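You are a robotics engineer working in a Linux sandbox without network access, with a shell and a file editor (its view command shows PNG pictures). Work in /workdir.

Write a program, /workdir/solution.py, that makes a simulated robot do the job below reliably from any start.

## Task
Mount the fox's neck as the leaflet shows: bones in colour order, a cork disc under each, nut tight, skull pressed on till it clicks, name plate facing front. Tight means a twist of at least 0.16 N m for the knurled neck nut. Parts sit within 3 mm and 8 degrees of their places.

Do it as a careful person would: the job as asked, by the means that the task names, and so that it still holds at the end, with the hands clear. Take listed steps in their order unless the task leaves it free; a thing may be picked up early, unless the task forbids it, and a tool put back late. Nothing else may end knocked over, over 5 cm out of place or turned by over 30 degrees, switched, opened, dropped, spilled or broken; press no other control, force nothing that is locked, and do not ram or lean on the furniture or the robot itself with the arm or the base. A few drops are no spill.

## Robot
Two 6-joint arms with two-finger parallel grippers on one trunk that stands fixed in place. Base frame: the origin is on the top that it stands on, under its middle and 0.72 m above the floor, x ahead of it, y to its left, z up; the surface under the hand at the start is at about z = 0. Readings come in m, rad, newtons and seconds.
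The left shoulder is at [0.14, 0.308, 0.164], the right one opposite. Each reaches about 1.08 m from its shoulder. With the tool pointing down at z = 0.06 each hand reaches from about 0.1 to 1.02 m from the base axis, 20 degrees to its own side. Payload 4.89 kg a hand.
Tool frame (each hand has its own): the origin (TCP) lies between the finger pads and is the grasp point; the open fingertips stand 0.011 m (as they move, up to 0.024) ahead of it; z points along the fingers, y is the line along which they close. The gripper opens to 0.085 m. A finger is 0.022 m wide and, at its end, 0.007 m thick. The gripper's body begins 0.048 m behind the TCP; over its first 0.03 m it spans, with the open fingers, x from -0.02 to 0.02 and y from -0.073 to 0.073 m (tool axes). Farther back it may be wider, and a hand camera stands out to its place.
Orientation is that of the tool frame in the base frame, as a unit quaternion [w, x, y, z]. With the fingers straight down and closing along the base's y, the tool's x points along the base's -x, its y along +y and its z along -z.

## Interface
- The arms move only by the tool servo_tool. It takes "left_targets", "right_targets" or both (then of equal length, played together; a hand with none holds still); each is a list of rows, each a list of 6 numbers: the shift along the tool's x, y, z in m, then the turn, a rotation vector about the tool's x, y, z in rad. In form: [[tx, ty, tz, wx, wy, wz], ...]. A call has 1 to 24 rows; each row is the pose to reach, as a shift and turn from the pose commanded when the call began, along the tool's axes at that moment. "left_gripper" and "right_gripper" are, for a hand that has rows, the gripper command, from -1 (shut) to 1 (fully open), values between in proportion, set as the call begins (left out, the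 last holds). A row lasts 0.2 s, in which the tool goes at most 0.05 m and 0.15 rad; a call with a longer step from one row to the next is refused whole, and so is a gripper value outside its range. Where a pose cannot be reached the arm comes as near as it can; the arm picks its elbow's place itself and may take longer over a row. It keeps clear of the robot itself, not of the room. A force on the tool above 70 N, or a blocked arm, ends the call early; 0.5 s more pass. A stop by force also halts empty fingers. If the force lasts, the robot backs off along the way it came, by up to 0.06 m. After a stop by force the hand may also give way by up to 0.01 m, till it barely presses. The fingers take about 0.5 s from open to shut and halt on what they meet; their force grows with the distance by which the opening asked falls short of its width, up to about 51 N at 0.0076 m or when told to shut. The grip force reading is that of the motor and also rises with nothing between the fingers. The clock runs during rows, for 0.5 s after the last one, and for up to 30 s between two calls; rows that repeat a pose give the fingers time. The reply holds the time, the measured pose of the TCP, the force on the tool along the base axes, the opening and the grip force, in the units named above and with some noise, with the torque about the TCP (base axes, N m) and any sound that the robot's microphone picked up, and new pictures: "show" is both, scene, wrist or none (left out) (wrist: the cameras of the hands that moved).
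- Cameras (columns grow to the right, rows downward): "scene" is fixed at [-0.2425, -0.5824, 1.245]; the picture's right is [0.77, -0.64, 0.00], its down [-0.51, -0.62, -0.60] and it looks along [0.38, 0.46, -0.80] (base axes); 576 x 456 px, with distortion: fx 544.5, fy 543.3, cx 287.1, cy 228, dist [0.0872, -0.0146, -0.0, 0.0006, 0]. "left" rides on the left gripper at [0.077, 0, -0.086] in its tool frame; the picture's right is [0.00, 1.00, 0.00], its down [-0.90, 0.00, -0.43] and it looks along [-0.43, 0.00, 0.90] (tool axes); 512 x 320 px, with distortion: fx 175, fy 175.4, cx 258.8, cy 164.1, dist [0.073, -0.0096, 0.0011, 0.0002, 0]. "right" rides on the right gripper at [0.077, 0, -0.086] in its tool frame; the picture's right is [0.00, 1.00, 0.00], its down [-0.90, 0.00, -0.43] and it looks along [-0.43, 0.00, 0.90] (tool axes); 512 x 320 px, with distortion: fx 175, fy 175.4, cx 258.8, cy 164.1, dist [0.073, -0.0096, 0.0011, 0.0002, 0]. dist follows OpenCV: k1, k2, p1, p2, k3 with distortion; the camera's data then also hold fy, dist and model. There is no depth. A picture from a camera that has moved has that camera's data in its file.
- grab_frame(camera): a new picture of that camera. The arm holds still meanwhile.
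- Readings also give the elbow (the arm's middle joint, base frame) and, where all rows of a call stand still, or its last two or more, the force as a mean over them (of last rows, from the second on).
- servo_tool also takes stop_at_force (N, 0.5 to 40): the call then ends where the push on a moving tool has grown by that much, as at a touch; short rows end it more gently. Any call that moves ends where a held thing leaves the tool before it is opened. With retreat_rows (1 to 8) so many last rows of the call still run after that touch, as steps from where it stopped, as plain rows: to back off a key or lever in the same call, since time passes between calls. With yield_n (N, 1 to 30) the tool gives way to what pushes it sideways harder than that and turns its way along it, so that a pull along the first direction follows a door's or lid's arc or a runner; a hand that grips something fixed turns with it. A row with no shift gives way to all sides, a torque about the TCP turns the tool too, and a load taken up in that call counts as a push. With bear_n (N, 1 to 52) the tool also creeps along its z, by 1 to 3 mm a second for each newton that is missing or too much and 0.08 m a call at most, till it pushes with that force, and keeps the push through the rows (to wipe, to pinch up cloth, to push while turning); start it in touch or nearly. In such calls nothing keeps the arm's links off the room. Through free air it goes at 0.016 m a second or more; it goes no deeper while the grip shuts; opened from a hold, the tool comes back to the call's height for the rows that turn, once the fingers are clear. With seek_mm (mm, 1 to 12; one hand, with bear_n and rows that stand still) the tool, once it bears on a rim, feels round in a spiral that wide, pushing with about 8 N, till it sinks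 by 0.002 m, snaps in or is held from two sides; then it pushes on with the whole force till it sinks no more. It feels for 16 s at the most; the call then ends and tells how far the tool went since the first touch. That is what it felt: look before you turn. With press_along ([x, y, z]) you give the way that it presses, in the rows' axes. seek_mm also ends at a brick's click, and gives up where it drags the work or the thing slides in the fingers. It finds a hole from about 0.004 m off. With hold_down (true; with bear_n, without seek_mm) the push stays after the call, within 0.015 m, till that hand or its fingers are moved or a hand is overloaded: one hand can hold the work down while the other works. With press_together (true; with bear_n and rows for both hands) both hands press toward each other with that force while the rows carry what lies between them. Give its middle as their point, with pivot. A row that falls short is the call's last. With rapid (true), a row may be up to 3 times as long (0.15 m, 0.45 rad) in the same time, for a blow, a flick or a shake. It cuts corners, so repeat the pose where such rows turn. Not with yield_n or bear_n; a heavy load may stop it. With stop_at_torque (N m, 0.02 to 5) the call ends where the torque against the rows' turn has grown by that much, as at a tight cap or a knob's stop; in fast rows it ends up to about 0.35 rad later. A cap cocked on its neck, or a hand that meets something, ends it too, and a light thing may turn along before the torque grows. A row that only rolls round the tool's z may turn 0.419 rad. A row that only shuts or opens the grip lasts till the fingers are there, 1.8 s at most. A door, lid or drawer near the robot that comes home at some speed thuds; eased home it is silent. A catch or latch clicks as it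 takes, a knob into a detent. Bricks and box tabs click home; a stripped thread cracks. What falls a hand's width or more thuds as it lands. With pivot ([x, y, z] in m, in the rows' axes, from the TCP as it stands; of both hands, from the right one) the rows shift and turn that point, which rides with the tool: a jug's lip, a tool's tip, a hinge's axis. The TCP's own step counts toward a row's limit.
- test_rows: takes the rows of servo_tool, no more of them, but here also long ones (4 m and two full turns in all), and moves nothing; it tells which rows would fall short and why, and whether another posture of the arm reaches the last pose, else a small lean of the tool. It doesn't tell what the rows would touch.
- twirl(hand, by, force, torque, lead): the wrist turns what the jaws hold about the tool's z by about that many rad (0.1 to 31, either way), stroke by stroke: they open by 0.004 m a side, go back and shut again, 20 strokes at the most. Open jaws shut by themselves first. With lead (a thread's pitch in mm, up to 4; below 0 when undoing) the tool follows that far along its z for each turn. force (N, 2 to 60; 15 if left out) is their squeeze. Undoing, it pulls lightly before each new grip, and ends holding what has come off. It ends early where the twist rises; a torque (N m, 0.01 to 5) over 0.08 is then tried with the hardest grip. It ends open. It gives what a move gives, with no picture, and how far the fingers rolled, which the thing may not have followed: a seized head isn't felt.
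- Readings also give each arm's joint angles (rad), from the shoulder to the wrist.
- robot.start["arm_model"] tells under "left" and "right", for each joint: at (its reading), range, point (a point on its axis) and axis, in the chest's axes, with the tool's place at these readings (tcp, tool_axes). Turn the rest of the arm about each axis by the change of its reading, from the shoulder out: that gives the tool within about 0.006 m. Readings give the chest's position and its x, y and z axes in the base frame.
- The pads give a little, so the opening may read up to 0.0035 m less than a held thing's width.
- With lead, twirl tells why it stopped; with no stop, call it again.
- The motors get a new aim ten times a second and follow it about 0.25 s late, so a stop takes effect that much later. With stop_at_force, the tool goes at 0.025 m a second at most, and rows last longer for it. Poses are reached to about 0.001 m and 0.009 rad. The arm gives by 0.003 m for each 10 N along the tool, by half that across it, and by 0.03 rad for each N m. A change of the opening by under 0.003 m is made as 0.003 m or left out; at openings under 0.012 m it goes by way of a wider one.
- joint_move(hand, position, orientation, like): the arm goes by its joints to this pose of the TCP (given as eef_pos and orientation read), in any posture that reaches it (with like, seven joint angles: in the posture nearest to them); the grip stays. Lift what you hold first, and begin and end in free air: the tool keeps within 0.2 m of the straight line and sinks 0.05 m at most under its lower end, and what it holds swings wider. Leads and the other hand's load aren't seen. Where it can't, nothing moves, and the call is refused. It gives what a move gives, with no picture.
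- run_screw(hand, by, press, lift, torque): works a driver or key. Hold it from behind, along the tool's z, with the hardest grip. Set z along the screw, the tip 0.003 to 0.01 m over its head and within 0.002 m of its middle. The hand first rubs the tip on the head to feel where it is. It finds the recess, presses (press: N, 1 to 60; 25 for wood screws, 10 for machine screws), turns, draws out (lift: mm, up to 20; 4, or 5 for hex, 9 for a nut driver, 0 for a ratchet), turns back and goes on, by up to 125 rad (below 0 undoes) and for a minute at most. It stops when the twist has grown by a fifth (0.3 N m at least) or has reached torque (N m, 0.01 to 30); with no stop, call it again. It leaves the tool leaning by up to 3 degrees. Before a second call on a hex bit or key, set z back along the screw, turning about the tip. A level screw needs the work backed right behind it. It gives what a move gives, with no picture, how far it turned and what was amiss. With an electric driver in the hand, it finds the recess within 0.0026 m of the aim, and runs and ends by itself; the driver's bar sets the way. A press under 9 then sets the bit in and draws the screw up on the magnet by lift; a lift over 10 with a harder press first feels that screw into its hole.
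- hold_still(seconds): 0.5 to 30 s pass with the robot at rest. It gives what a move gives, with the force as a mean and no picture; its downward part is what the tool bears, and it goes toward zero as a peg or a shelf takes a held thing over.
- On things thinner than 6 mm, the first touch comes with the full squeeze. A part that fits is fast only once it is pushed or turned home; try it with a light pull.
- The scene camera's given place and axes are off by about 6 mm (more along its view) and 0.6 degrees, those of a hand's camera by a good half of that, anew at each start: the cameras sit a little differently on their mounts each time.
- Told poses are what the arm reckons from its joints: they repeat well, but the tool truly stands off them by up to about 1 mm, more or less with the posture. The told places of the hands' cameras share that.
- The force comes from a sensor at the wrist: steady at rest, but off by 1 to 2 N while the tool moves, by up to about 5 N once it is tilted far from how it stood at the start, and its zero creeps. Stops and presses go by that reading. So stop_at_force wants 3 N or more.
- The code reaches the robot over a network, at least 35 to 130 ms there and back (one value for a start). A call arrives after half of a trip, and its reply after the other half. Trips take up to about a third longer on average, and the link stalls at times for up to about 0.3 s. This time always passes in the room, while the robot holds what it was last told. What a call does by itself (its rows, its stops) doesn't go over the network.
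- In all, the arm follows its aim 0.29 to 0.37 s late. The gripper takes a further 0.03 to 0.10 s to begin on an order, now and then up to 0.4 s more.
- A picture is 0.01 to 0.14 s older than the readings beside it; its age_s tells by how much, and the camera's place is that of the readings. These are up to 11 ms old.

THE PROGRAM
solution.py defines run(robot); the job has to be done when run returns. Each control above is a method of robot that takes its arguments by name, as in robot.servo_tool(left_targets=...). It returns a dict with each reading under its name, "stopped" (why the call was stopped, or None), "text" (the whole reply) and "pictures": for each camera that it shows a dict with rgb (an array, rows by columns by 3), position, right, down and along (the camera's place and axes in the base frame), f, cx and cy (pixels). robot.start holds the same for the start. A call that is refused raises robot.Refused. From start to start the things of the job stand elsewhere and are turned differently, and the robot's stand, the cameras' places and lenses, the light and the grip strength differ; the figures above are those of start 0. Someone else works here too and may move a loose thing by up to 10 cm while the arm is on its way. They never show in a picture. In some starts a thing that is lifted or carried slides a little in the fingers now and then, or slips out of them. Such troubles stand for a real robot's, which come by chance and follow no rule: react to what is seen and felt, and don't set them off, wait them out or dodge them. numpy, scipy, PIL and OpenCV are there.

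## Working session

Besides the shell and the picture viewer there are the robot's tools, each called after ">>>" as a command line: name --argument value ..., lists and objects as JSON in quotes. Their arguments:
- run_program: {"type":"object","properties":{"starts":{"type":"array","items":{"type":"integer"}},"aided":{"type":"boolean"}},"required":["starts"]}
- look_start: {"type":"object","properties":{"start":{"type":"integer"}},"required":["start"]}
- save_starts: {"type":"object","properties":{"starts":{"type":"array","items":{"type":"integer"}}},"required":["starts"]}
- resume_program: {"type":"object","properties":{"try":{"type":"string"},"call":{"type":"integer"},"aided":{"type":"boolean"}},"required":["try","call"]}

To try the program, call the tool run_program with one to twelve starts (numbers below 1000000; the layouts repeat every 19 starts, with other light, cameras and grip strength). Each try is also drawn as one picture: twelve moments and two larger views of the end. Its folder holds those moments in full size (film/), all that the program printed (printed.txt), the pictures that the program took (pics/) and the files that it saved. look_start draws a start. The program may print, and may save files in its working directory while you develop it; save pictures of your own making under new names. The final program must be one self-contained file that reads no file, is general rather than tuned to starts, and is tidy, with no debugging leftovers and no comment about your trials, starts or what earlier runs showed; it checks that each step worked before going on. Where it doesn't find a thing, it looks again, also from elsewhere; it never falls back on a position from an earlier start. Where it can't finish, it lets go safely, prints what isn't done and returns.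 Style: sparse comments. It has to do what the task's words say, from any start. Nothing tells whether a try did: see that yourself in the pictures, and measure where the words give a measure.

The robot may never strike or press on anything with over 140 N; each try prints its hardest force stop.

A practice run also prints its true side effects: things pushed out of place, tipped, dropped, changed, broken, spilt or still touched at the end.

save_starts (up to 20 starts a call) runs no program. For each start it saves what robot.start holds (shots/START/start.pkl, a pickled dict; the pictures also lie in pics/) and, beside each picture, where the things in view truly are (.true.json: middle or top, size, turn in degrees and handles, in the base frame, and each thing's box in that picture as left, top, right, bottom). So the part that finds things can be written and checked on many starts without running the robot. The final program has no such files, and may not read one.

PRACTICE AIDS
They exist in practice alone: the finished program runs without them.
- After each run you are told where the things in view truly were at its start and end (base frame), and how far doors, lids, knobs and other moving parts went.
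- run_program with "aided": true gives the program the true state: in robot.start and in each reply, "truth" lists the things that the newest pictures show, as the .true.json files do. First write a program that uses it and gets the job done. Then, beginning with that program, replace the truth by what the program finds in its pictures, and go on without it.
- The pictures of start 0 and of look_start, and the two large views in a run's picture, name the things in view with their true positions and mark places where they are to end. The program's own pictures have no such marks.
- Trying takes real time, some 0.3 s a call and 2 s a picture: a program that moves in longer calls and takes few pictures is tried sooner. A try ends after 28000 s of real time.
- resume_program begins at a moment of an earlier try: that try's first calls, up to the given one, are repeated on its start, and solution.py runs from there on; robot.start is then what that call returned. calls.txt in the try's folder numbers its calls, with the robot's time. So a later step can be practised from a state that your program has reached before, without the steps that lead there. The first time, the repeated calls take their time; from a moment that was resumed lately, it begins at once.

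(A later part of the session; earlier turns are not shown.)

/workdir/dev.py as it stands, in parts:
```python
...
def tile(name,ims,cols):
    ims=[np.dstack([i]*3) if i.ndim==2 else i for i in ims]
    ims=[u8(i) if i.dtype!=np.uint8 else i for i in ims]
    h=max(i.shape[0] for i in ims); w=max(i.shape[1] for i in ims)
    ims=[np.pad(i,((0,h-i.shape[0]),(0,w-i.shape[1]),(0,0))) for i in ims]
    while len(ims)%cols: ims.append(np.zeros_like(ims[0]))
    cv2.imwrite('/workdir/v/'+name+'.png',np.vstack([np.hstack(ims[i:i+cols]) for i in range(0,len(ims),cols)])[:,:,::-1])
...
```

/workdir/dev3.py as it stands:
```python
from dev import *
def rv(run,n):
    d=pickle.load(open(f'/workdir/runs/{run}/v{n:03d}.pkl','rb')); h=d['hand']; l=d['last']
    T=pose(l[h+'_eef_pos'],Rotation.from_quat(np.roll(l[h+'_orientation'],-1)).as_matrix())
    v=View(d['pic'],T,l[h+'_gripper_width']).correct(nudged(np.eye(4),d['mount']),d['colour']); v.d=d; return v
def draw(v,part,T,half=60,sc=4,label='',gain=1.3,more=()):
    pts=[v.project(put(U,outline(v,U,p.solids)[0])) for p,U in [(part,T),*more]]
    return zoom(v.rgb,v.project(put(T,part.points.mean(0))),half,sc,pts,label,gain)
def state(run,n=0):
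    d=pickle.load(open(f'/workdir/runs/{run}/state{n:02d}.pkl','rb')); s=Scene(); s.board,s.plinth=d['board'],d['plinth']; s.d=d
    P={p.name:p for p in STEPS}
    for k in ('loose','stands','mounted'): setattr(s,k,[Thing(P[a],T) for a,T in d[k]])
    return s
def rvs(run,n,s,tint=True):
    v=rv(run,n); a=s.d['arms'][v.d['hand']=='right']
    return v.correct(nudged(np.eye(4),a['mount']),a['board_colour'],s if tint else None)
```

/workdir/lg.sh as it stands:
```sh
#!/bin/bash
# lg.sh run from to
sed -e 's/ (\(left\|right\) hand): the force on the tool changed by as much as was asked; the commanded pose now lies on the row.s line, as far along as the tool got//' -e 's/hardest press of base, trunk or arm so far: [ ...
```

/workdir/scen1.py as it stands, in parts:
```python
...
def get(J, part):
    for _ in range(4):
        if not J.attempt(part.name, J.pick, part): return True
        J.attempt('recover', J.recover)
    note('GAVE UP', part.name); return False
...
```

```bash
cd /workdir && cat > t.py <<'EOF'
from dev3 import *
ims=[]
for run,ns in (('017_start4',(14,15,16,17,18,23)),):
    for n in ns: v=rv(run,n); ims.append(v.rgb*1.1)
    for n in (15,16): print([ (t['name'],t.get('middle'),t.get('turn'), {k:x for k,x in t.items() if k not in('name','middle','box')}) for t in rv(run,n).d['truth'] if 'skull' in t['name']])
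tile('a',ims,3)
EOF
python3 t.py; ./lg.sh 017_start7 18 99 170 | grep -v "settle\|view" | sed -n '12,110p'
```

```text
[]
[]
 894.5 r 2 P [300.6  80.4 247.2] e [0.1 0.2 0.1] F [ 0.8  0.3 -0.6] w 25.9
 895.7 r 2 P [300.6  80.4 247.2] e [-0.2  0.5  0.1] F [ 0.8  0.3 -0.5] w 25.9
 896.9 r 2 P [301.3  79.9 246.9] e [-0.   0.3 -0.2] F [ 0.5  0.6 -0.4] w 25.9
 898.8 r 22 P [301.5  79.9 242.1] e [ 0.2  0.3 25.8] F [1.  1.3 0.8] w 25.9 4 stopped in row 7
 900.5 r 19 P [301.6  79.9 242. ] e [ 0.3  0.3 25.9] F [1.3 1.5 0.9] w 25.9 10 stopped in row 5
 907.1 r 3 P [299.1  80.7 224.9] e [ -2.2   1.  -17.1] F [0.5 0.9 0.9] w 25.9 8 2.0 the right tool went since the first touch: [-0.0022, 0.0007, -0.017] stopped in row 3 
 908.3 r 7 P [299.1  80.7 224.9] e [0.  0.  8.8] F [0.4 0.6 0.6] w 25.9 4 stopped in row 3
seated nut [-1.7  0.5  5.8]
 909.9 r 3 T [299.5  80.7 251.5] e [0. 0. 0.] F [0.3 0.8 0.2] w 36.0
 911.7 r 5 T [299.3  80.2 311.8] e [ 0.3 -0.7  0.3] F [ 0.6  1.7 -1.1] w 36.0
sight nut 1 [0.5 0.6 3.7] [0. 0. 0.] 0.63
 913.4 r 4 T [300.9  80.1 288.6] e [ 0.1 -0.1 -0.5] F [ 0.4  0.8 -0.6] w 36.0
 916.2 r 10 T [300.9  80.2 249.2] e [0.1 0.  0.3] F [ 0.3  1.1 -0.1] w 36.0 4
twirl [300.5  80.6 247.7] 12.566 None
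 969.4 r 3 T [300.5  80.6 247.7] e [0. 0. 0.] F [ 0.6  0.7 -0.2] w 35.5
 970.5 r 2 T [301.3  80.4 249.4] e [0.5 0.2 0.3] F [ 0.8  1.  -0.2] w 35.5
twirl [300.2  80.7 247.5] 12.566 None
1023.7 r 3 T [300.2  80.7 247.5] e [0. 0. 0.] F [1.8 1.6 0. ] w 35.5
1024.8 r 2 T [301.5  80.2 248.4] e [ 0.7  0.  -0.7] F [ 1.3  1.  -0.1] w 35.5
twirl [300.7  80.7 247.9] 11.798 the twist at the wrist rose to the torque asked for
1087.3 r 3 T [300.7  80.7 247.9] e [0. 0. 0.] F [ 1.6  0.8 -0.1] w 35.5
1090.0 r 10 T [300.4  80.1 249.7] e [-0.4 -0.1  0.6] F [ 1.3  1.3 -1.5] w 35.5
1091.6 r 3 T [300.6  80.4 249.9] e [-0.1  0.2  0.6] F [-0.9  4.  -1.4] w 25.7
1098.4 r 20 T [300.6  80.4 249.8] e [-0.1  0.2  0.5] F [-2.1  2.3  1.6] w 25.2 0.18
1100.0 r 3 T [301.1  79.9 249.4] e [ 0.4 -0.3  0.1] F [ 0.4  2.1 -0.1] w 36.0
1101.7 r 5 T [300.7  79.9 309.1] e [ 0.  -0.2 -0.2] F [ 1.3  0.8 -0.4] w 36.0
TROUBLE the nut is not tight 
STEP 18 nut
1106.2 r 18 T [ 349.9 -359.7  300.2] e [-0.1  0.3  0.2] F [0.9 2.2 0.9] w 36.0
1110.9 l 17 T [344.2 194.3 282.6] e [ 0.1  0.2 -0.6] F [ 0.1 -1.9  0.6] w 85.2
1113.0 l 7 T [311.9  99.7 303.6] e [ 0.2 -0.4 -0.9] F [ 0.1 -2.   0.7] w 85.2
1117.4 l 17 T [281.8  84.  299.7] e [ 0.6 -0.1  0.2] F [0.6 0.7 0.6] w 85.2
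1119.2 l 5 T [277.   79.2 304.6] e [ 0.8 -0.5  0.1] F [1.3 1.3 0.3] w 85.2
1123.6 l 17 T [307.1  61.3 303.7] e [ 0.3 -0.2 -0.1] F [0.5 0.7 0.1] w 85.2
1125.4 l 5 T [311.8  59.3 303.7] e [ 0.1  0.  -0.8] F [ 1.1  0.2 -0.2] w 85.2
sight nut 3 [0.5 0.1 0.5] [0. 0. 0.] 0.45
1129.8 l 17 T [331.7 418.2 296.2] e [-0.2 -0.   0.2] F [ 1.5 -3.9  0.5] w 85.2
1132.2 l 8 T [269.9 490.2 300.5] e [-0.1  0.2  0.5] F [ 2.  -5.3  0.5] w 85.2
1136.6 r 18 T [300.4  79.6 288.8] e [-0.4 -0.6 -0.3] F [ 1.3  1.  -0.8] w 36.0
1139.4 r 10 T [300.7  79.6 249. ] e [ 0.  -0.4  0. ] F [1.4 1.7 0.2] w 36.0 4
twirl [300.6  80.6 249.4] 0.0 the twist at the wrist rose to the torque asked for
1153.3 r 3 T [300.6  80.6 249.4] e [0. 0. 0.] F [ 1.8  1.  -0.2] w 35.5
1154.6 r 3 T [300.6  80.6 249.3] e [-0.2  0.4  0.2] F [0.6 1.4 0.3] w 35.5
1156.2 r 3 T [300.6  80.5 249.4] e [-0.1  0.2  0.2] F [0.5 0.8 0.3] w 25.7
1157.6 r 20 T [300.6  80.5 249.4] e [-0.1  0.2  0.2] F [0.7 1.2 0.2] w 25.7 0.18 stopped in row 5 (right hand): the torque grew by the amount asked; the commanded pose is
1159.2 r 3 T [300.6  80.5 249.4] e [0. 0. 0.] F [0.5 1.4 0. ] w 36.5
1161.0 r 5 T [300.3  80.  309.5] e [-0.3 -0.5  0.1] F [ 1.7  1.2 -0.6] w 36.7
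1162.7 r 4 T [300.3  80.3 291.3] e [-0.5  0.1 -0.3] F [ 1.3  1.6 -0.2] w 12.5
1164.9 r 7 T [300.4  80.3 266.7] e [-0.2  0.1  0.2] F [ 1.4  0.5 -0.2] w 12.5 4
1167.5 r 15 T [300.9  80.  256.8] e [ 0.3 -0.2 10.3] F [1.4 1.4 0.3] w 12.5 4 stopped in row 10
touch 0.2
1169.3 r 5 T [300.5  79.5 316.6] e [-0.1 -0.7 -0.2] F [ 1.3  1.2 -1.3] w 12.7
STEP 19 skull
1173.8 r 18 T [ 350.2 -359.4  299.8] e [ 0.2  0.6 -0.2] F [1.4 1.8 0.7] w 12.5
1178.0 l 17 T [414.  157.9 116.2] e [-0.4  0.4 -0.5] F [ 0.1 -0.1  0.5] w 85.2
1179.4 l 3 T [408.5 132.6 111.6] e [ 0.4  0.1 -0.4] F [0.4 0.5 0.7] w 85.2
1181.4 l 5 T [457.5 124.6 121.6] e [-0.   0.5 -0.3] F [-0.1  0.1  0.5] w 85.2
1183.5 l 6 T [359.1 141.6 121. ] e [ 0.1  0.6 -0.8] F [ 1.2 -0.3  0.7] w 85.2
1185.5 l 5 T [408.8 132.4 111.6] e [ 0.5 -0.1 -0.3] F [-0.1 -0.4  0.8] w 85.2
measured closely 0.80
take skull [407.2 130.6  11.2] [ 0.2 -0.7 80.4] yaw -1.74 tilt 0.01
1187.2 l 3 T [407.1 131.7  86.1] e [ 0.1  0.5 -0.1] F [ 0.3 -0.3  0.9] w 68.4
1189.3 l 7 T [406.9 131.8  59.5] e [-0.2  0.4  0.3] F [0.4 0.2 1.4] w 68.4 4
1191.1 l 5 T [407.1 131.8  51.2] e [0.  0.4 0. ] F [ 0.3 -0.3  0.7] w 68.4 4
1192.7 l 3 T [407.1 131.8  51.4] e [0.  0.4 0.2] F [ 0.  -0.3  1. ] w 42.0
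1195.0 l 8 P [406.8 130.7  71.2] e [-0.3  0.4  0.2] F [ 0.6 -0.1 -1.3] w 42.0
1197.8 l 10 P [299.4  79.5 276.7] e [-0.5 -0.4 -0.4] F [ 0.8 -0.3 -0.7] w 42.0
in hand skull [0.7 0.2 0.4] [-0.2  0.  -0.2] 0.47
1199.8 l 5 P [300.1  79.7 246.6] e [ 0.1 -0.1 -0.4] F [ 0.6 -0.5  0.1] w 42.0
1201.0 l 2 P [299.9  79.5 246.5] e [ 0.2 -0.1 -0.8] F [ 0.3 -0.1  0.3] w 42.0
1204.0 l 17 P [300.4  79.3 234.3] e [ 0.7 -0.3 10.3] F [ 0.4 -0.4  0.9] w 42.0 4 stopped in row 12
seated skull [ 0.6 -0.3  3.2]
1205.5 l 3 T [300.9  80.3 274. ] e [ 0.7 -0.3  0. ] F [ 0.3 -0.5  0.6] w 68.9
1207.5 l 6 T [300.5  80.7 334.1] e [-0.4  0.1  0.1] F [ 0.  -0.1  0.3] w 68.9
sight skull 1 [ 0.5  3.8 -0.5] [-1.7 -1.3 -1.1] 0.40
1209.9 l 4 T [299.5  69.2 334.1] e [-0.3 -0.5 -0.2] F [0.3 0.5 0.6] w 0.0
1212.1 l 7 T [299.6  69.1 309.4] e [-0.1 -0.4  0.2] F [ 0.2 -0.2  1.3] w 0.0 4
1214.9 l 15 T [299.7  69.  298.4] e [ 0.  -0.5  9.2] F [ 0.7 -1.   1.6] w 0.0 4 stopped in row 11
touch -0.9
1216.0 l 2 T [299.8  68.9 298.1] e [ 0.1 -0.6  1.7] F [ 0.3 -0.7  5.2] w 0.0
1217.2 l 2 T [300.  69. 298.] e [ 0.3 -0.5  3.6] F [-0.7 -2.8  8.4] w 0.0
1218.4 l 2 T [300.5  68.5 297.5] e [ 0.8 -1.   5.1] F [ 0.  -3.9 12.1] w 0.0
1219.5 l 2 T [300.6  68.5 297.4] e [ 0.9 -1.   7. ] F [-0.5 -3.7 17.1] w 0.0
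1220.7 l 2 T [300.9  68.5 297.4] e [ 1.2 -1.   9. ] F [-0.6 -3.1 21.9] w 0.0
1221.9 l 2 T [301.3  67.8 296.8] e [ 1.6 -1.7 10.4] F [ 1.2 -1.9 25.7] w 0.0
1223.0 l 2 T [301.4  67.7 296.8] e [ 1.7 -1.8 12.4] F [ 1.2 -4.  28.6] w 0.0
1224.2 l 2 T [301.7  67.6 296.7] e [ 2.  -1.9 14.3] F [ 0.8 -4.3 32.7] w 0.0
1225.4 l 2 T [301.7  67.6 296.6] e [ 2.  -1.9 16.2] F [ 2.2 -5.3 37.4] w 0.0
1226.5 l 2 T [301.8  67.5 296.4] e [ 2.1 -2.  18. ] F [ 2.  -5.4 42.3] w 0.0
1227.7 l 2 T [302.1  67.4 295.8] e [ 2.4 -2.1 19.4] F [ 2.1 -6.3 45.6] w 0.0
1228.9 l 2 T [300.2  66.6 276.7] e [ 0.5 -2.9  2.3] F [  1.  -10.5   6.1] w 0.0
1230.8 l 6 T [300.   69.1 334. ] e [ 0.3 -0.4 -0.4] F [ 0.2 -0.1 -0.1] w 0.0
TROUBLE the skull did not click 
STEP 19 skull
1233.9 l 9 T [311.9 111.1 336.6] e [0.1 0.4 0.2] F [ 0.  -2.5  0.8] w 85.2
1238.4 l 17 T [281.2  94.6 331.4] e [ 0.  -0.1 -0.1] F [1.  1.3 0.7] w 85.2
1240.2 l 5 T [276.3  90.4 336.5] e [0.1 0.1 0.1] F [0.9 1.1 0.7] w 85.2
1244.6 l 17 T [306.4  72.6 335.4] e [-0.3  0.4 -0.5] F [0.  0.1 0.4] w 85.2
1246.3 l 5 T [311.7  69.8 336. ] e [-0.1 -0.1 -0.4] F [0.6 0.2 0.4] w 85.2
```

View /workdir/v/a.png

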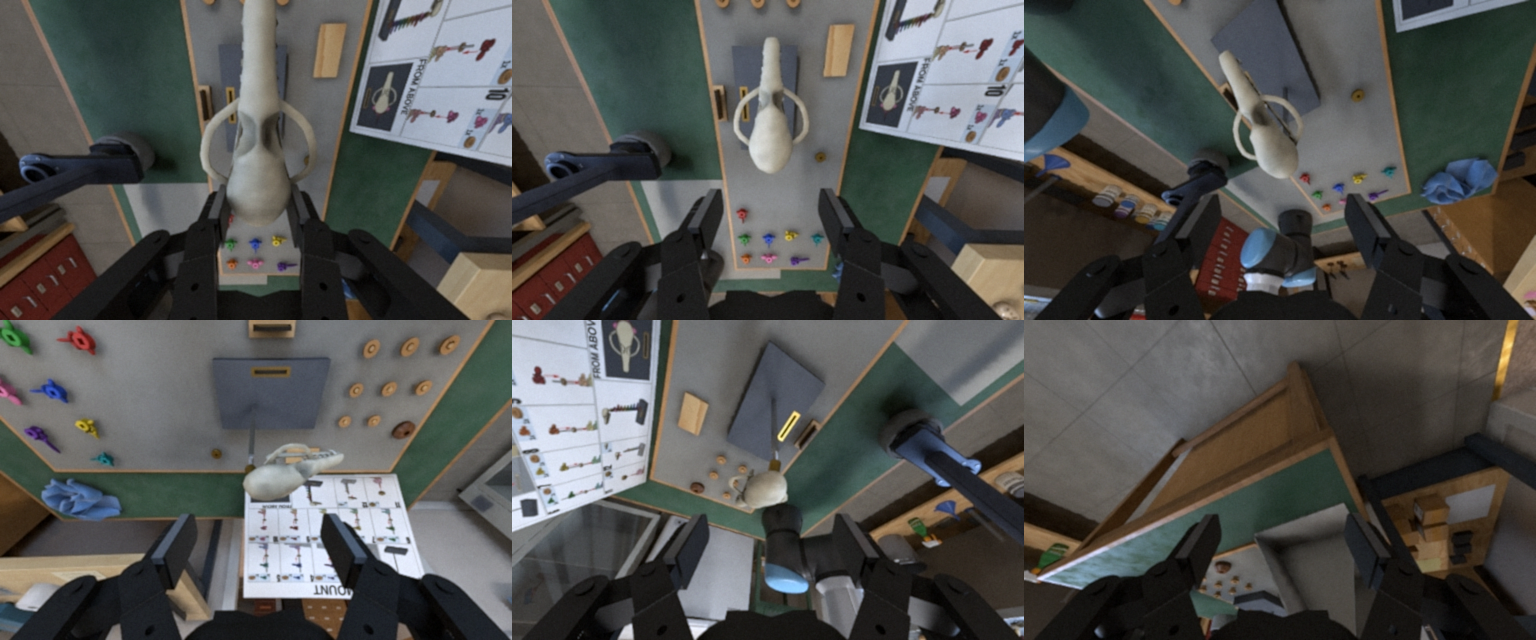

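```bash
cd /workdir && ls && wc -l src/*.py && cat src/a_base.py src/a_debug.py src/b_parts.py
```

```text
body.py
build.sh
crop.py
dev.py
dev2.py
dev3.py
e.py
fing.py
geo.py
geofit.py
kin.py
layouts.py
lg.sh
lib0.py
lib1.py
lib2.py
lib3.py
mock.py
pics
refcal.pkl
refcal.py
refcal2.pkl
runs
scen1.py
shots
show.py
skullfit.py
solution.py
src
src_016
src_mid
st.py
start0
sub.py
t.py
t2.py
t3.py
t4.py
t5.py
v
   92 src/a_base.py
   20 src/a_debug.py
  192 src/b_parts.py
  167 src/c_view.py
  236 src/d_sight.py
  143 src/e_linkage.py
  198 src/f_arm.py
  192 src/g_scene.py
   57 src/h_grasp.py
  139 src/i_cell.py
  171 src/j_handler.py
  250 src/k_job.py
 1857 total
"""Mounts the fox's neck: collar, name plate, eight discs and bones, nut, skull."""
import copy
import itertools

import cv2
import numpy as np
from scipy.spatial.transform import Rotation

MM = 0.001
UP = np.array([0.0, 0.0, 1.0])


class Trouble(Exception):
    """A step did not work out; it may be tried again."""


class Missed(Trouble):
    """The plinth may not be where it was measured."""


def rot(v):
    return cv2.Rodrigues(np.array(v, float))[0]


def rotvec(R):
    v = np.array([R[2, 1] - R[1, 2], R[0, 2] - R[2, 0], R[1, 0] - R[0, 1]]) / 2
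    if np.trace(R) < -0.9:
        return cv2.Rodrigues(np.ascontiguousarray(R))[0].ravel()
    return v / np.sinc(np.arctan2(norm(v), (np.trace(R) - 1) / 2) / np.pi)


def norm(v):
    return np.linalg.norm(v, axis=-1)


def wrap(a):
    return (a + np.pi) % (2 * np.pi) - np.pi


def pose(p=(0, 0, 0), R=np.eye(3)):
    T = np.eye(4)
    T[:3, :3], T[:3, 3] = R, p
    return T


def flat(x, y, z, yaw=0.0):
    return pose((x, y, z), rot((0, 0, yaw)))


def inv(T):
    return pose(-T[:3, :3].T @ T[:3, 3], T[:3, :3].T)


def put(T, points):
    return np.asarray(points, float) @ T[:3, :3].T + T[:3, 3]


def moved(T, shift):
    return pose(shift) @ T


def nudged(T, d, about=np.zeros(3)):
    """T shifted by d[:3] and turned by d[3:] about a point, all in its own axes."""
    return T @ pose(about + d[:3], rot(d[3:6])) @ pose(-about)


def blend(A, B, share):
    return pose(A[:3, 3] + share * (B[:3, 3] - A[:3, 3]),
                A[:3, :3] @ rot(share * rotvec(A[:3, :3].T @ B[:3, :3])))


def gap(A, B):
    """Distance and angle between two poses."""
    return norm(A[:3, 3] - B[:3, 3]), norm(rotvec(A[:3, :3].T @ B[:3, :3]))


def covers(T, half, points):
    """Whether points lie over a rectangle."""
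    return (np.abs(put(inv(T), points)[..., :2]) < half).all(-1)


def yaw_of(T):
    return np.arctan2(T[1, 0], T[0, 0])


def level_frame(T, point):
    """The level frame at a point of a posed thing."""
    return flat(*put(T, point), yaw_of(T))


def lean_of(T):
    return np.arccos(np.clip(T[2, 2], -1, 1))
import pickle, time, traceback  #dbg
np.set_printoptions(precision=1, suppress=True, linewidth=200)  #dbg
LOG = []  #dbg
def note(*a):  #dbg
    with open('log.txt', 'a') as f: print(*a, file=f)  #dbg
def keep_view(arm, frame):  #dbg
    LOG.append(0); last = {k: v for k, v in arm.cell.reply.items() if k not in ('pictures', 'arm_model')}  #dbg
    state = dict(mount=arm.mount, colour=arm.board_colour, part=arm.part and arm.part.name, in_hand=arm.in_hand, plinth=arm.plinth)  #dbg
    s = arm.cell.scene; state['scene'] = dict(board=s.board, plinth=s.plinth, **{k: [(t.part.name, t.T, t.sure) for t in getattr(s, k)] for k in ('loose', 'stands', 'mounted', 'misses')})  #dbg
    pickle.dump(dict(pic=frame['pictures'][arm.side], hand=arm.side, last=last, truth=frame.get('truth'), **state), open('v%03d.pkl' % len(LOG), 'wb'))  #dbg
    note('   view v%03d' % len(LOG))  #dbg
def trace(arm, poses, options):  #dbg
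    o = arm.cell.reply; T = arm.pose  #dbg
    extra = [l[:230] for l in o['text'].split('\n') if not l.startswith(('left', 'right', 'chest', 'time_s'))]  #dbg
    opt = {k: v for k, v in options.items() if 'targets' not in k and 'gripper' not in k}  #dbg
    note('%6.1f' % o['time_s'], arm.side[0], len(poses), 'P' if arm.part else 'T', (arm.part_pose if arm.part else T)[:3, 3] * 1e3, 'e', (T[:3, 3] - poses[-1][:3, 3]) * 1e3 if poses else '', 'F', arm.force, 'w %.1f' % (arm.reading('gripper_width') * 1e3), *opt.values(), *extra)  #dbg
def keep_state(job, number):  #dbg
    if job.scene.plinth is None: return  #dbg
    pack = lambda things: [(t.part.name, t.T) for t in things]; s = job.scene  #dbg
    pickle.dump(dict(board=s.board, plinth=s.plinth, loose=pack(s.loose), stands=pack(s.stands), mounted=pack(s.mounted), time=job.reply['time_s'], arms=[dict(mount=a.mount, board_colour=a.board_colour, plinth=a.plinth, aim=a.aim, opening=a.opening) for a in job.arms]), open('state%02d.pkl' % number, 'wb'))  #dbg


# Shapes of the things, as unions of convex solids.

def ring(radius, z, count=24):
    a = np.arange(count) * 2 * np.pi / count
    return np.c_[radius * np.cos(a), radius * np.sin(a), np.full(count, z)]


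def drum(*sections):
    return np.concatenate([ring(radius, z) for radius, z in sections])


def oblong(x, y, z, centre=(0, 0)):
    return np.array([[x, y, z], [-x, y, z], [-x, -y, z], [x, -y, z]]) + [*centre, 0]


def block(x, y, z0, z1, centre=(0, 0)):
    return np.r_[oblong(x, y, z0, centre), oblong(x, y, z1, centre)]


def egg(centre, radii, turn=0.0):
    ball = drum(*[(np.cos(a), np.sin(a)) for a in np.radians(range(-90, 91, 30))])[::2]
    return (ball * radii) @ rot((0, 0, turn)).T + centre


def tubes(path, radius):
    return [np.r_[egg(a, radius), egg(b, radius)] for a, b in zip(path, path[1:])]


def mirrored(solids):
    return solids + [solid * [1, -1, 1] for solid in solids]


class Part:
    """A kind of thing. Its sizes are given in mm, from the lower end of its hole.

    grip is the point between the pads, low the height of the fingers' lowest point, and period
    the turn after which it looks the same (0 if it is round). Once dropped, it may rest with any
    of downs pointing down; its first few solids, the core, are then pinched across one of axes.
    """

    def __init__(self, name, solids, hue, saturation, width=0, grip=(0, 0, 0), low=1.2, period=2 * np.pi, hole=0,
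                 downs=(), core=1, axes=(2,)):
        self.name, self.hue, self.saturation, self.period = name, np.radians(hue), saturation, period
        self.width, self.grip, self.low, self.hole = width * MM, np.array(grip) * MM, low * MM, hole * MM
        self.set_solids([solid * MM for solid in solids])
        self.core, self.axes = np.concatenate(self.solids[:core]), axes
        self.rests = [np.eye(4)] + [self.resting(rot((0, np.arctan2(np.hypot(x, y), -z), 0)) @ rot((0, 0, -np.arctan2(y, x))))
                                    for x, y, z in downs]

    def set_solids(self, solids):
        self.solids, self.points = solids, np.concatenate(solids)
        self.height = self.points[:, 2].max()
        self.radius = norm(self.points[:, :2]).max()

    def resting(self, R):
        """Its pose when it is turned by R and rests on the ground, over the origin."""
        return pose(-np.r_[(R @ self.grip)[:2], (self.points @ R[2]).min()], R)

    def lying(self, rest):
        """This kind of thing in a resting pose, as a kind of its own."""
        other = copy.copy(self)
        other.set_solids([put(rest, solid) for solid in self.solids])
        other.grip = put(rest, self.grip)
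        if abs(rest[2, 2]) < 0.99:
            other.period, other.hole = 2 * np.pi, 0
        return other

    def likeness(self, view):
        """How much each pixel looks like this thing, up to 1."""
        hue = np.clip(2 - np.abs(wrap(view.hue - self.hue)) / (0.12 if 0.2 < self.hue < 1 else 0.2), 0, 1)
        strong = np.clip((view.saturation / self.saturation - 0.37) / 0.28, 0, 1)
        return hue * strong * np.clip((view.rgb.max(2) / view.level - 0.2) / 0.15, 0, 1)

    def contrast(self, view):
        """An image that is high on this thing and falls off evenly across its outline."""
        c = chroma(view.rgb) * np.exp(-1j * self.hue)
        return np.maximum(c.real - np.abs(c.imag), 0).astype(np.float32)

    def colour_fit(self, rgb):
        hue = wrap(np.angle(chroma(rgb)) - self.hue) / (0.19 if 0.2 < self.hue < 1 else 0.3)
        saturation = np.log((1.001 - rgb.min() / rgb.max()) / self.saturation) / 0.38
        return 1 / (1 + hue ** 4 + saturation ** 4)


class Pale(Part):
    def likeness(self, view):
        return np.clip(np.log(self.contrast(view) / view.level + 0.01) / 0.55, -0.6, 1.5)

    def contrast(self, view):
        return view.rgb.min(2)

    def colour_fit(self, rgb):
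        return 1 / (1 + ((1 - rgb.min() / rgb.max()) / 0.3) ** 4)


class Dark(Part):
    """Black, with a label in the given colour."""

    def label(self, view):
        return Part.likeness(self, view)

    def likeness(self, view):
        return np.maximum(np.clip((0.6 - view.rgb.max(2) / view.level) / 0.35, 0, 1), self.label(view))

    def contrast(self, view):
        return -view.rgb[..., 2] - 0.5 * view.rgb[..., 0]

    def colour_fit(self, rgb):
        return float(rgb.min() > 0.7 * rgb.max() or rgb[0] > rgb[1] > rgb[2])


class Slate(Part):
    def likeness(self, view):
        return np.clip(view.saturation * np.cos(view.hue - self.hue) / self.saturation, -0.3, 1.5)

    def contrast(self, view):
        return -view.rgb[..., 0]

    def colour_fit(self, rgb):
        return float(rgb[2] > rgb[0])


def chroma(rgb):
    """A colour as a complex number whose angle is its hue."""
    return rgb @ (np.array([2, -1, -1]) / 6 ** 0.5 + np.array([0, 1j, -1j]) / 2 ** 0.5)


def bone(colour, hue, saturation, length, width, wing=(4.3, 9.0, 3.7), sweep=0.11):
    body = drum((9.6, 0), (10.4, 1.1), (10.4, 15.9), (9.6, 17))
    spine = egg(((length + 5.5) / 2, 0, 8.5), ((length - 26.5) / 2, 2.1, 4.6))
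    side = [egg((-1.2, width / 2 - 0.3 - wing[1], 8.5), wing, sweep), egg((12.7, 8.35, 8.5), (3.5, 2.6, 6.5))]
    side += tubes([(4, 8, 8.5), (12, 8.3, 8.5), (17.3, 5.2, 8.5), (20.1, 0, 8.5)], 2.2)
    return Part(colour + ' bone', [body, spine] + mirrored(side), hue, saturation, width, (-2, 0, 8.5), hole=7.8,
                downs=[(-0.87, 0.5, 0)], core=None, axes=(0,))


def skull_solids():
    cuts = [ring(1, 0, 16)[:, [2, 0, 1]] * (0, y, z) + (x, 0, middle)
            for x, y, middle, z in [(30.8, 15.7, 29.3, 12.8), (66.5, 10.4, 26, 11.5), (110.1, 6.4, 20.2, 4)]]
    arch = [(12.8, 21.7, 22.3), (24.3, 34.2, 23.8), (38.6, 34.4, 23.2), (54.3, 27.6, 23.1), (65.2, 12.5, 22.8)]
    return [egg((10.6, 0, 28.9), (26.6, 21.6, 16.6)), np.r_[cuts[0], cuts[1]], np.r_[cuts[1], cuts[2]],
            drum((6, 0), (6, 14))] + mirrored(tubes(arch, 2.5))


BONES = [bone('purple', -95, 0.5, 66, 38), bone('blue', -132, 0.65, 57, 42), bone('teal', -176, 0.6, 51, 44),
         bone('green', 122, 0.46, 47, 44), bone('yellow', 51, 0.66, 45, 42), bone('orange', 23, 0.69, 43, 40),
         bone('red', 1, 0.6, 52, 36), bone('pink', -32, 0.38, 36, 56, (7.1, 11.5, 3.7), 0.16)]
COLLAR = Part('collar', [drum((20, 0), (20, 8), (12, 18))], 22, 0.44, 40, (0, 0, 5), period=0, hole=10.5,
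              downs=[(0, 0, 1), (1, 0, 0), (10, 0, 8)])
DISC = Part('cork disc', [drum((12, 0), (12, 4))], 32, 0.39, 24, (0, 0, 2), low=-3.5, period=0, hole=11, downs=[(1, 0, 0)])
NUT = Part('nut', [drum((13, 5), (13, 13)), drum((6, 0), (6, 5))], 41, 0.57, 26, (0, 0, 9), low=2.4, period=0, hole=6,
           downs=[(0, 0, 1), (1, 0, 0), (5, 0, -7)])
PLATE = Dark('name plate', [block(28, 2.5, 0, 29)], 47, 0.55, 5, (12, 0, 22), low=15.6, period=np.pi,
             downs=[(0, -1, 0)], axes=(2, 1, 0))
PLATE_TOP = Dark('name plate', [block(28, 2.5, 9, 29)], 47, 0.55, period=np.pi)
LABEL = np.array([(x, 2.5, z) for x in (-25, 25) for z in (12, 27)]) * MM
HOLDER = Part('holder', [block(35.5, 10.7, -5, 8.2, (0.8, -0.3))], 31, 0.4)
SKULL = Pale('skull', skull_solids(), 0, 0, 42, (1, 0, 29), low=17.6,
             downs=[(1, 5, 9), (1, -5, 9), (1, 5, -8), (1, -5, -8)], axes=(0,))
PLINTH = Slate('plinth', [block(60, 100, -24, 0)], -138, 0.15, period=np.pi)

BOARD_HALF = np.array([0.16, 0.45])
BOARD_TOP = 0.009
PLINTH_HALF = np.array([0.06, 0.1])
PLINTH_HEIGHT = 0.024
# What a thing waits on: how high it holds the thing above the board, and its shape.
STANDS = {DISC: (0.009, [block(0.009, 0.009, -0.009, 0), block(0.004, 0.004, 0, 0.012)]),
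          PLATE: (0.005, HOLDER.solids), SKULL: (0.003, [block(0.042, 0.02, -0.003, 0.012, (0.06, 0))])}
# On the plinth, from the middle of its top; its front is toward -x.
ROD_FOOT = np.array([0.010, -0.030, 0.0])
ROD_LENGTH = 0.209
SQUARE_LENGTH = 0.1815
THREAD_PITCH = 0.001
SOCKET_DEPTH = 0.011
SLOT_FLOOR = np.array([-0.044, 0.0, -0.009])
SLOT_FRAME = oblong(0.0075, 0.0345, 0, SLOT_FLOOR[:2])
SLOT_MOUTH = oblong(0.0029, 0.02875, 0, SLOT_FLOOR[:2])


def fingertip(width):
    """How far the fingertips stand ahead of the TCP at an opening."""
    return np.sqrt(0.0575 ** 2 - (width / 2 - 0.0056) ** 2) - 0.033


def hand_solids(width):
    end, y = fingertip(width), width / 2
    return [block(0.02, 0.04, -0.08, -0.055)] + mirrored([
        block(0.0105, 0.0035, end - 0.0375, end - 0.0005, (0, y + 0.0035)),
        np.r_[oblong(0.0075, 0.006, end - 0.006, (0, y + 0.008)), oblong(0.01, 0.008, end - 0.036, (0, y + 0.01))],
        np.r_[oblong(0.016, 0.016, end - 0.042, (0, y + 0.019)), oblong(0.018, 0.025, -0.085, (0, 0.034))]])
```

```bash
cd /workdir && cat src/k_job.py
```

```text
# The job.

TIGHT = 0.18
CROWN = np.array([-0.010, 0, 0.044])  # Fingertips centred here push on the skull right over its socket.
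HARDEST_PUSH = 55


class Job(Handler):
    def over_rod(self, yaw):
        return flat(*ROD_FOOT[:2], ROD_LENGTH, yaw)

    def present(self, arm, target):
        """Carries the held part to a pose, and measures there how it lies in the fingers."""
        arm.travel(target @ inv(arm.in_hand))
        part = arm.part
        spread = [0.003, 0.0007, 0.002, 0.02, 0.05, 0.04 * bool(part.period)]
        if part is NUT:
            spread = [0.002, 0.0007, 0, 0, 0, 0]
        T, score = refine([arm.look()], part, arm.part_pose, spread, (6, 4, 2.5, 1.5, 1.5))
        D = inv(arm.part_pose) @ T  #dbg
        note('in hand', part.name, (put(D, part.grip) - part.grip) * 1e3, np.degrees(rotvec(D[:3, :3])), '%.2f' % score)  #dbg
        if score < 0.3 and part not in (PLATE, DISC):
            raise Trouble(f'the {part.name} has shifted in the fingers')
        if score >= 0.3 and not (part is PLATE and gap(T, arm.part_pose)[0] < 0.002):
            arm.in_hand = inv(arm.pose) @ T

    def find_hole(self, arm, target):
        """Lowers the held ring until the rod's tip is in its hole; returns the force in free air."""
        probes = [(0, 0)] + [r * np.array([np.cos(a), np.sin(a)]) for r, count in ((0.0015, 6), (0.003, 12))
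                             for a in np.arange(count) * 2 * np.pi / count]
        for offset in probes:
            over = moved(target, [*offset, 0.004])
            arm.move(moved(arm.aim, UP * max(over[2, 3] - arm.part_pose[2, 3], 0)), over @ inv(arm.in_hand), step=0.01)
            arm.settle(over)
            unloaded = arm.force
            if not arm.feel(-UP * 0.012, 3.5, 0.0012) or arm.part_pose[2, 3] < target[2, 3] - 0.004:
                return unloaded
        raise Missed(f'the {arm.part.name} did not go onto the rod')

    def slide_down(self, arm, height, unloaded, bears):
        """Guides the held ring down the rod to a height, giving way to the rod's side push.

        Where it bears on something at that height, it has to be felt to do so.
        """
        stalls, end = 0, height - 0.007 * bears
        while arm.part_pose[2, 3] > end + 0.0012:
            on_taper = arm.part_pose[2, 3] > arm.plinth[2, 3] + SQUARE_LENGTH - 0.006
            way = min(arm.part_pose[2, 3] - height - 0.006, 0.03 if on_taper else 0.06)
            step = 0.002 if on_taper else 0.005
            if way < 0.004:
                way, step = arm.part_pose[2, 3] - end, 0.0015
            if arm.feel(-UP * way, 4 + 1.5 * stalls, step):
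                if arm.part_pose[2, 3] < height + 0.004:
                    return
                stalls += 1
                if stalls > 8:
                    raise Trouble(f'the {arm.part.name} sticks on the rod')
            push = (arm.force - unloaded) * [1, 1, 0]
            if norm(push) > 1.2:
                arm.follow([moved(arm.aim, push / norm(push) * min(0.0002 * norm(push), 0.001))])
        if bears:
            raise Missed(f'nothing was felt under the {arm.part.name}')

    def insert(self, arm, mouth, least, most):
        """Lowers the held part into a close fit, where it has to sink by between two depths."""
        over = moved(mouth, UP * 0.005)
        arm.move(moved(over, UP * 0.015) @ inv(arm.in_hand), over @ inv(arm.in_hand), step=0.01)
        arm.settle(over)
        for radius, force in ((0, 4), (0, 10), (0.002, 4), (0.004, 4), (0, 10)):
            if radius:
                arm.seek(8, radius)
            if not arm.feel(UP * (mouth[2, 3] - most - arm.part_pose[2, 3]), force, 0.0015):
                break
            if arm.part_pose[2, 3] < mouth[2, 3] - least:
                return
        raise Missed(f'the {arm.part.name} did not go into its place')

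    def thread(self, arm, part):
        """Slips the collar, a disc or a bone over the rod."""
        self.pick(part)
        tip = arm.plinth @ self.over_rod(self.rod_yaw(arm) - np.pi)
        height = (arm.plinth @ self.scene.seat(part))[2, 3]
        if arm.grasp.T[2, 2] < -0.95:
            # The rod fits only this far between fingers that point straight down.
            height = max(height + 0.002, tip[2, 3] - 0.06)
        elif part is DISC:
            height += 0.0045
        self.present(arm, moved(tip, UP * 0.03))
        self.slide_down(arm, height, self.find_hole(arm, tip), part is not DISC)

    def set_plate(self, arm):
        seat = self.scene.seat(PLATE)
        self.make_way(arm)
        views = []
        for shift in (0, -0.05):
            arm.travel(arm.plinth @ moved(seat, (shift, 0, 0.06)) @ mounting_grasp(PLATE, 0, 0).T, OPEN)
            views.append(arm.look())
        plinth, share = sight_slot(views, arm.plinth)
        note('slot', put(plinth, SLOT_FLOOR) * 1e3, np.degrees(yaw_of(plinth)), '%.2f' % share)  #dbg
        if share < 0.4:
            raise Missed('the slot was not seen')
        self.pick(PLATE)
        self.present(arm, plinth @ moved(seat, (-0.03, 0, 0.031)))
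        self.insert(arm, plinth @ moved(seat, -UP * SLOT_FLOOR[2]), 0.0065, 0.017)

    def cap_rod(self, arm, part):
        """Sets the nut or the skull on the rod's end."""
        self.pick(part)
        self.clicked = False
        tip = arm.plinth @ self.over_rod(np.pi if part is NUT else np.pi / 2)
        self.present(arm, moved(tip, UP * (0.03 if part is NUT else 0.035)))
        self.insert(arm, tip, *((0.008, 0.026) if part is NUT else (0.005, 0.019)))

    def touch(self, arm, surface, opening):
        """Feels for a surface with the fingertips; returns how far above its expected pose it is."""
        tool = surface @ pose(UP * fingertip(opening), hand_axes(np.pi, 0))
        arm.travel(moved(tool, UP * 0.035), opening)
        if not arm.feel(-UP * 0.025, 4):
            arm.feel(-UP * 0.02, 4, 0.0015)
        note('touch %.1f' % ((arm.pose[2, 3] - tool[2, 3]) * 1e3))  #dbg
        return arm.pose[2, 3] - tool[2, 3]

    def tighten(self, arm):
        """Runs the nut down until it is tight, then tries the twist and feels that it is down."""
        seat = arm.plinth @ self.scene.mounted[-1].T @ flat(0, 0, 0, -np.pi / 2)
        arm.grasp = mounting_grasp(NUT, 0, 0, 0.006)
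        working = seat @ arm.grasp.T

        def reach_down():
            arm.travel(moved(working, UP * 0.04), arm.grasp.opening)
            if arm.feel(-UP * 0.04, 4):
                raise Trouble('the fingers did not get round the nut')

        reach_down()
        for _ in range(6):
            stopped = arm.twirl(2, TIGHT + 0.04)
            arm.grip(arm.grasp.opening)
            arm.move(working)
            if stopped:
                break
        arm.grip(NUT.width - 0.01)
        tight = arm.has_part() and arm.send([arm.aim @ flat(0, 0, 0, 0.004 * i) for i in range(1, 21)], stop_at_torque=TIGHT)
        arm.release()
        if not tight:
            raise Trouble('the nut is not tight')
        if self.touch(arm, moved(seat, UP * NUT.height), 0.013) > 0.003:
            reach_down()
            arm.twirl(-1.5, 1.0)
            arm.release()
            raise Trouble('the nut jammed before it was down')
        arm.withdraw()

    def press_skull(self, arm):
        """Pushes on the crown with the shut fingers until the skull clicks."""
        if abs(self.touch(arm, arm.plinth @ self.scene.mounted[-1].T @ pose(CROWN), 0)) < 0.007:
            touching, unloaded = arm.pose, arm.force[2]
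            while not self.clicked and arm.force[2] - unloaded < HARDEST_PUSH and gap(arm.pose, touching)[0] < 0.01:
                if arm.follow([moved(arm.aim, -UP * 0.002)]):
                    break
        arm.withdraw()
        if not self.clicked:
            raise Trouble('the skull did not click')

    def confirm(self, views):
        """Makes sure that the part mounted last sits in its place; if not, it counts as loose again."""
        last = self.scene.mounted[-1]
        seat = Thing(last.part, self.scene.plinth @ last.T)

        def sits(thing):
            return thing and np.less(gap(thing.T, seat.T), (0.01, 0.1)).all()

        if views and sits(self.scene.sight_last(views)):
            return
        views = self.look_round(seat.middle)
        seen = self.scene.sight_last(views)
        if sits(seen):
            return
        self.scene.mounted.pop()
        if seen:
            self.scene.loose.append(seen)
            raise Trouble(f'the {last.part.name} sits askew')
        self.scene.find_missing(views)
        raise Missed(f'the {last.part.name} is not in its place')

    def mount(self, number):
        part, views = STEPS[number], []
        arm = self.arm_for(part)
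        if len(self.scene.mounted) == number:
            if part is PLATE:
                self.set_plate(arm)
            elif part in (NUT, SKULL):
                self.cap_rod(arm, part)
            else:
                self.thread(arm, part)
            note('seated', part.name, (arm.part_pose - arm.plinth @ self.scene.seat(part))[:3, 3] * 1e3)  #dbg
            self.scene.mount(part)
            arm.release()
            if part is not PLATE:
                views = [arm.look()]
        self.confirm(views)
        if part is NUT:
            self.make_way(arm)
            self.tighten(arm)
        elif part is SKULL and not self.clicked:
            self.make_way(arm)
            self.press_skull(arm)
            self.confirm([])

    def attempt(self, name, action, *arguments):
        """Runs an action; returns the trouble that it met, if any."""
        try:
            action(*arguments)
        except (Trouble, self.robot.Refused, ValueError, cv2.error) as trouble:
            print(f'{name}: {trouble}')
            note('TROUBLE', trouble, '' if isinstance(trouble, Trouble) else traceback.format_exc())  #dbg
            return trouble
        return None

    def persist(self, number):
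        """Mounts one part, in several tries if need be; returns whether it is done."""
        name, measured = STEPS[number].name, number > 0
        for _ in range(7):
            note('STEP', number, name); keep_state(self, number)  #dbg
            if not any(arm.part for arm in self.arms):
                measured = measured or not self.attempt('survey', self.prepare)
                if measured:
                    trouble = self.attempt(name, self.mount, number)
                    if not trouble:
                        return True
                    measured = not isinstance(trouble, Missed)
            self.attempt('freeing the hands', self.recover)
        return False

    def run(self):
        for number in range(len(STEPS)):
            if not self.persist(number):
                print('Not done:', ', '.join(part.name for part in STEPS[number:]))
                break
        else:
            print('Done.')
        for arm in self.arms:
            if arm.part:
                self.attempt('letting go', self.set_down, arm, arm.part_pose[2, 3] - BOARD_TOP)
            self.attempt('parking', self.park, arm)


def run(robot):
    Job(robot).run()
```

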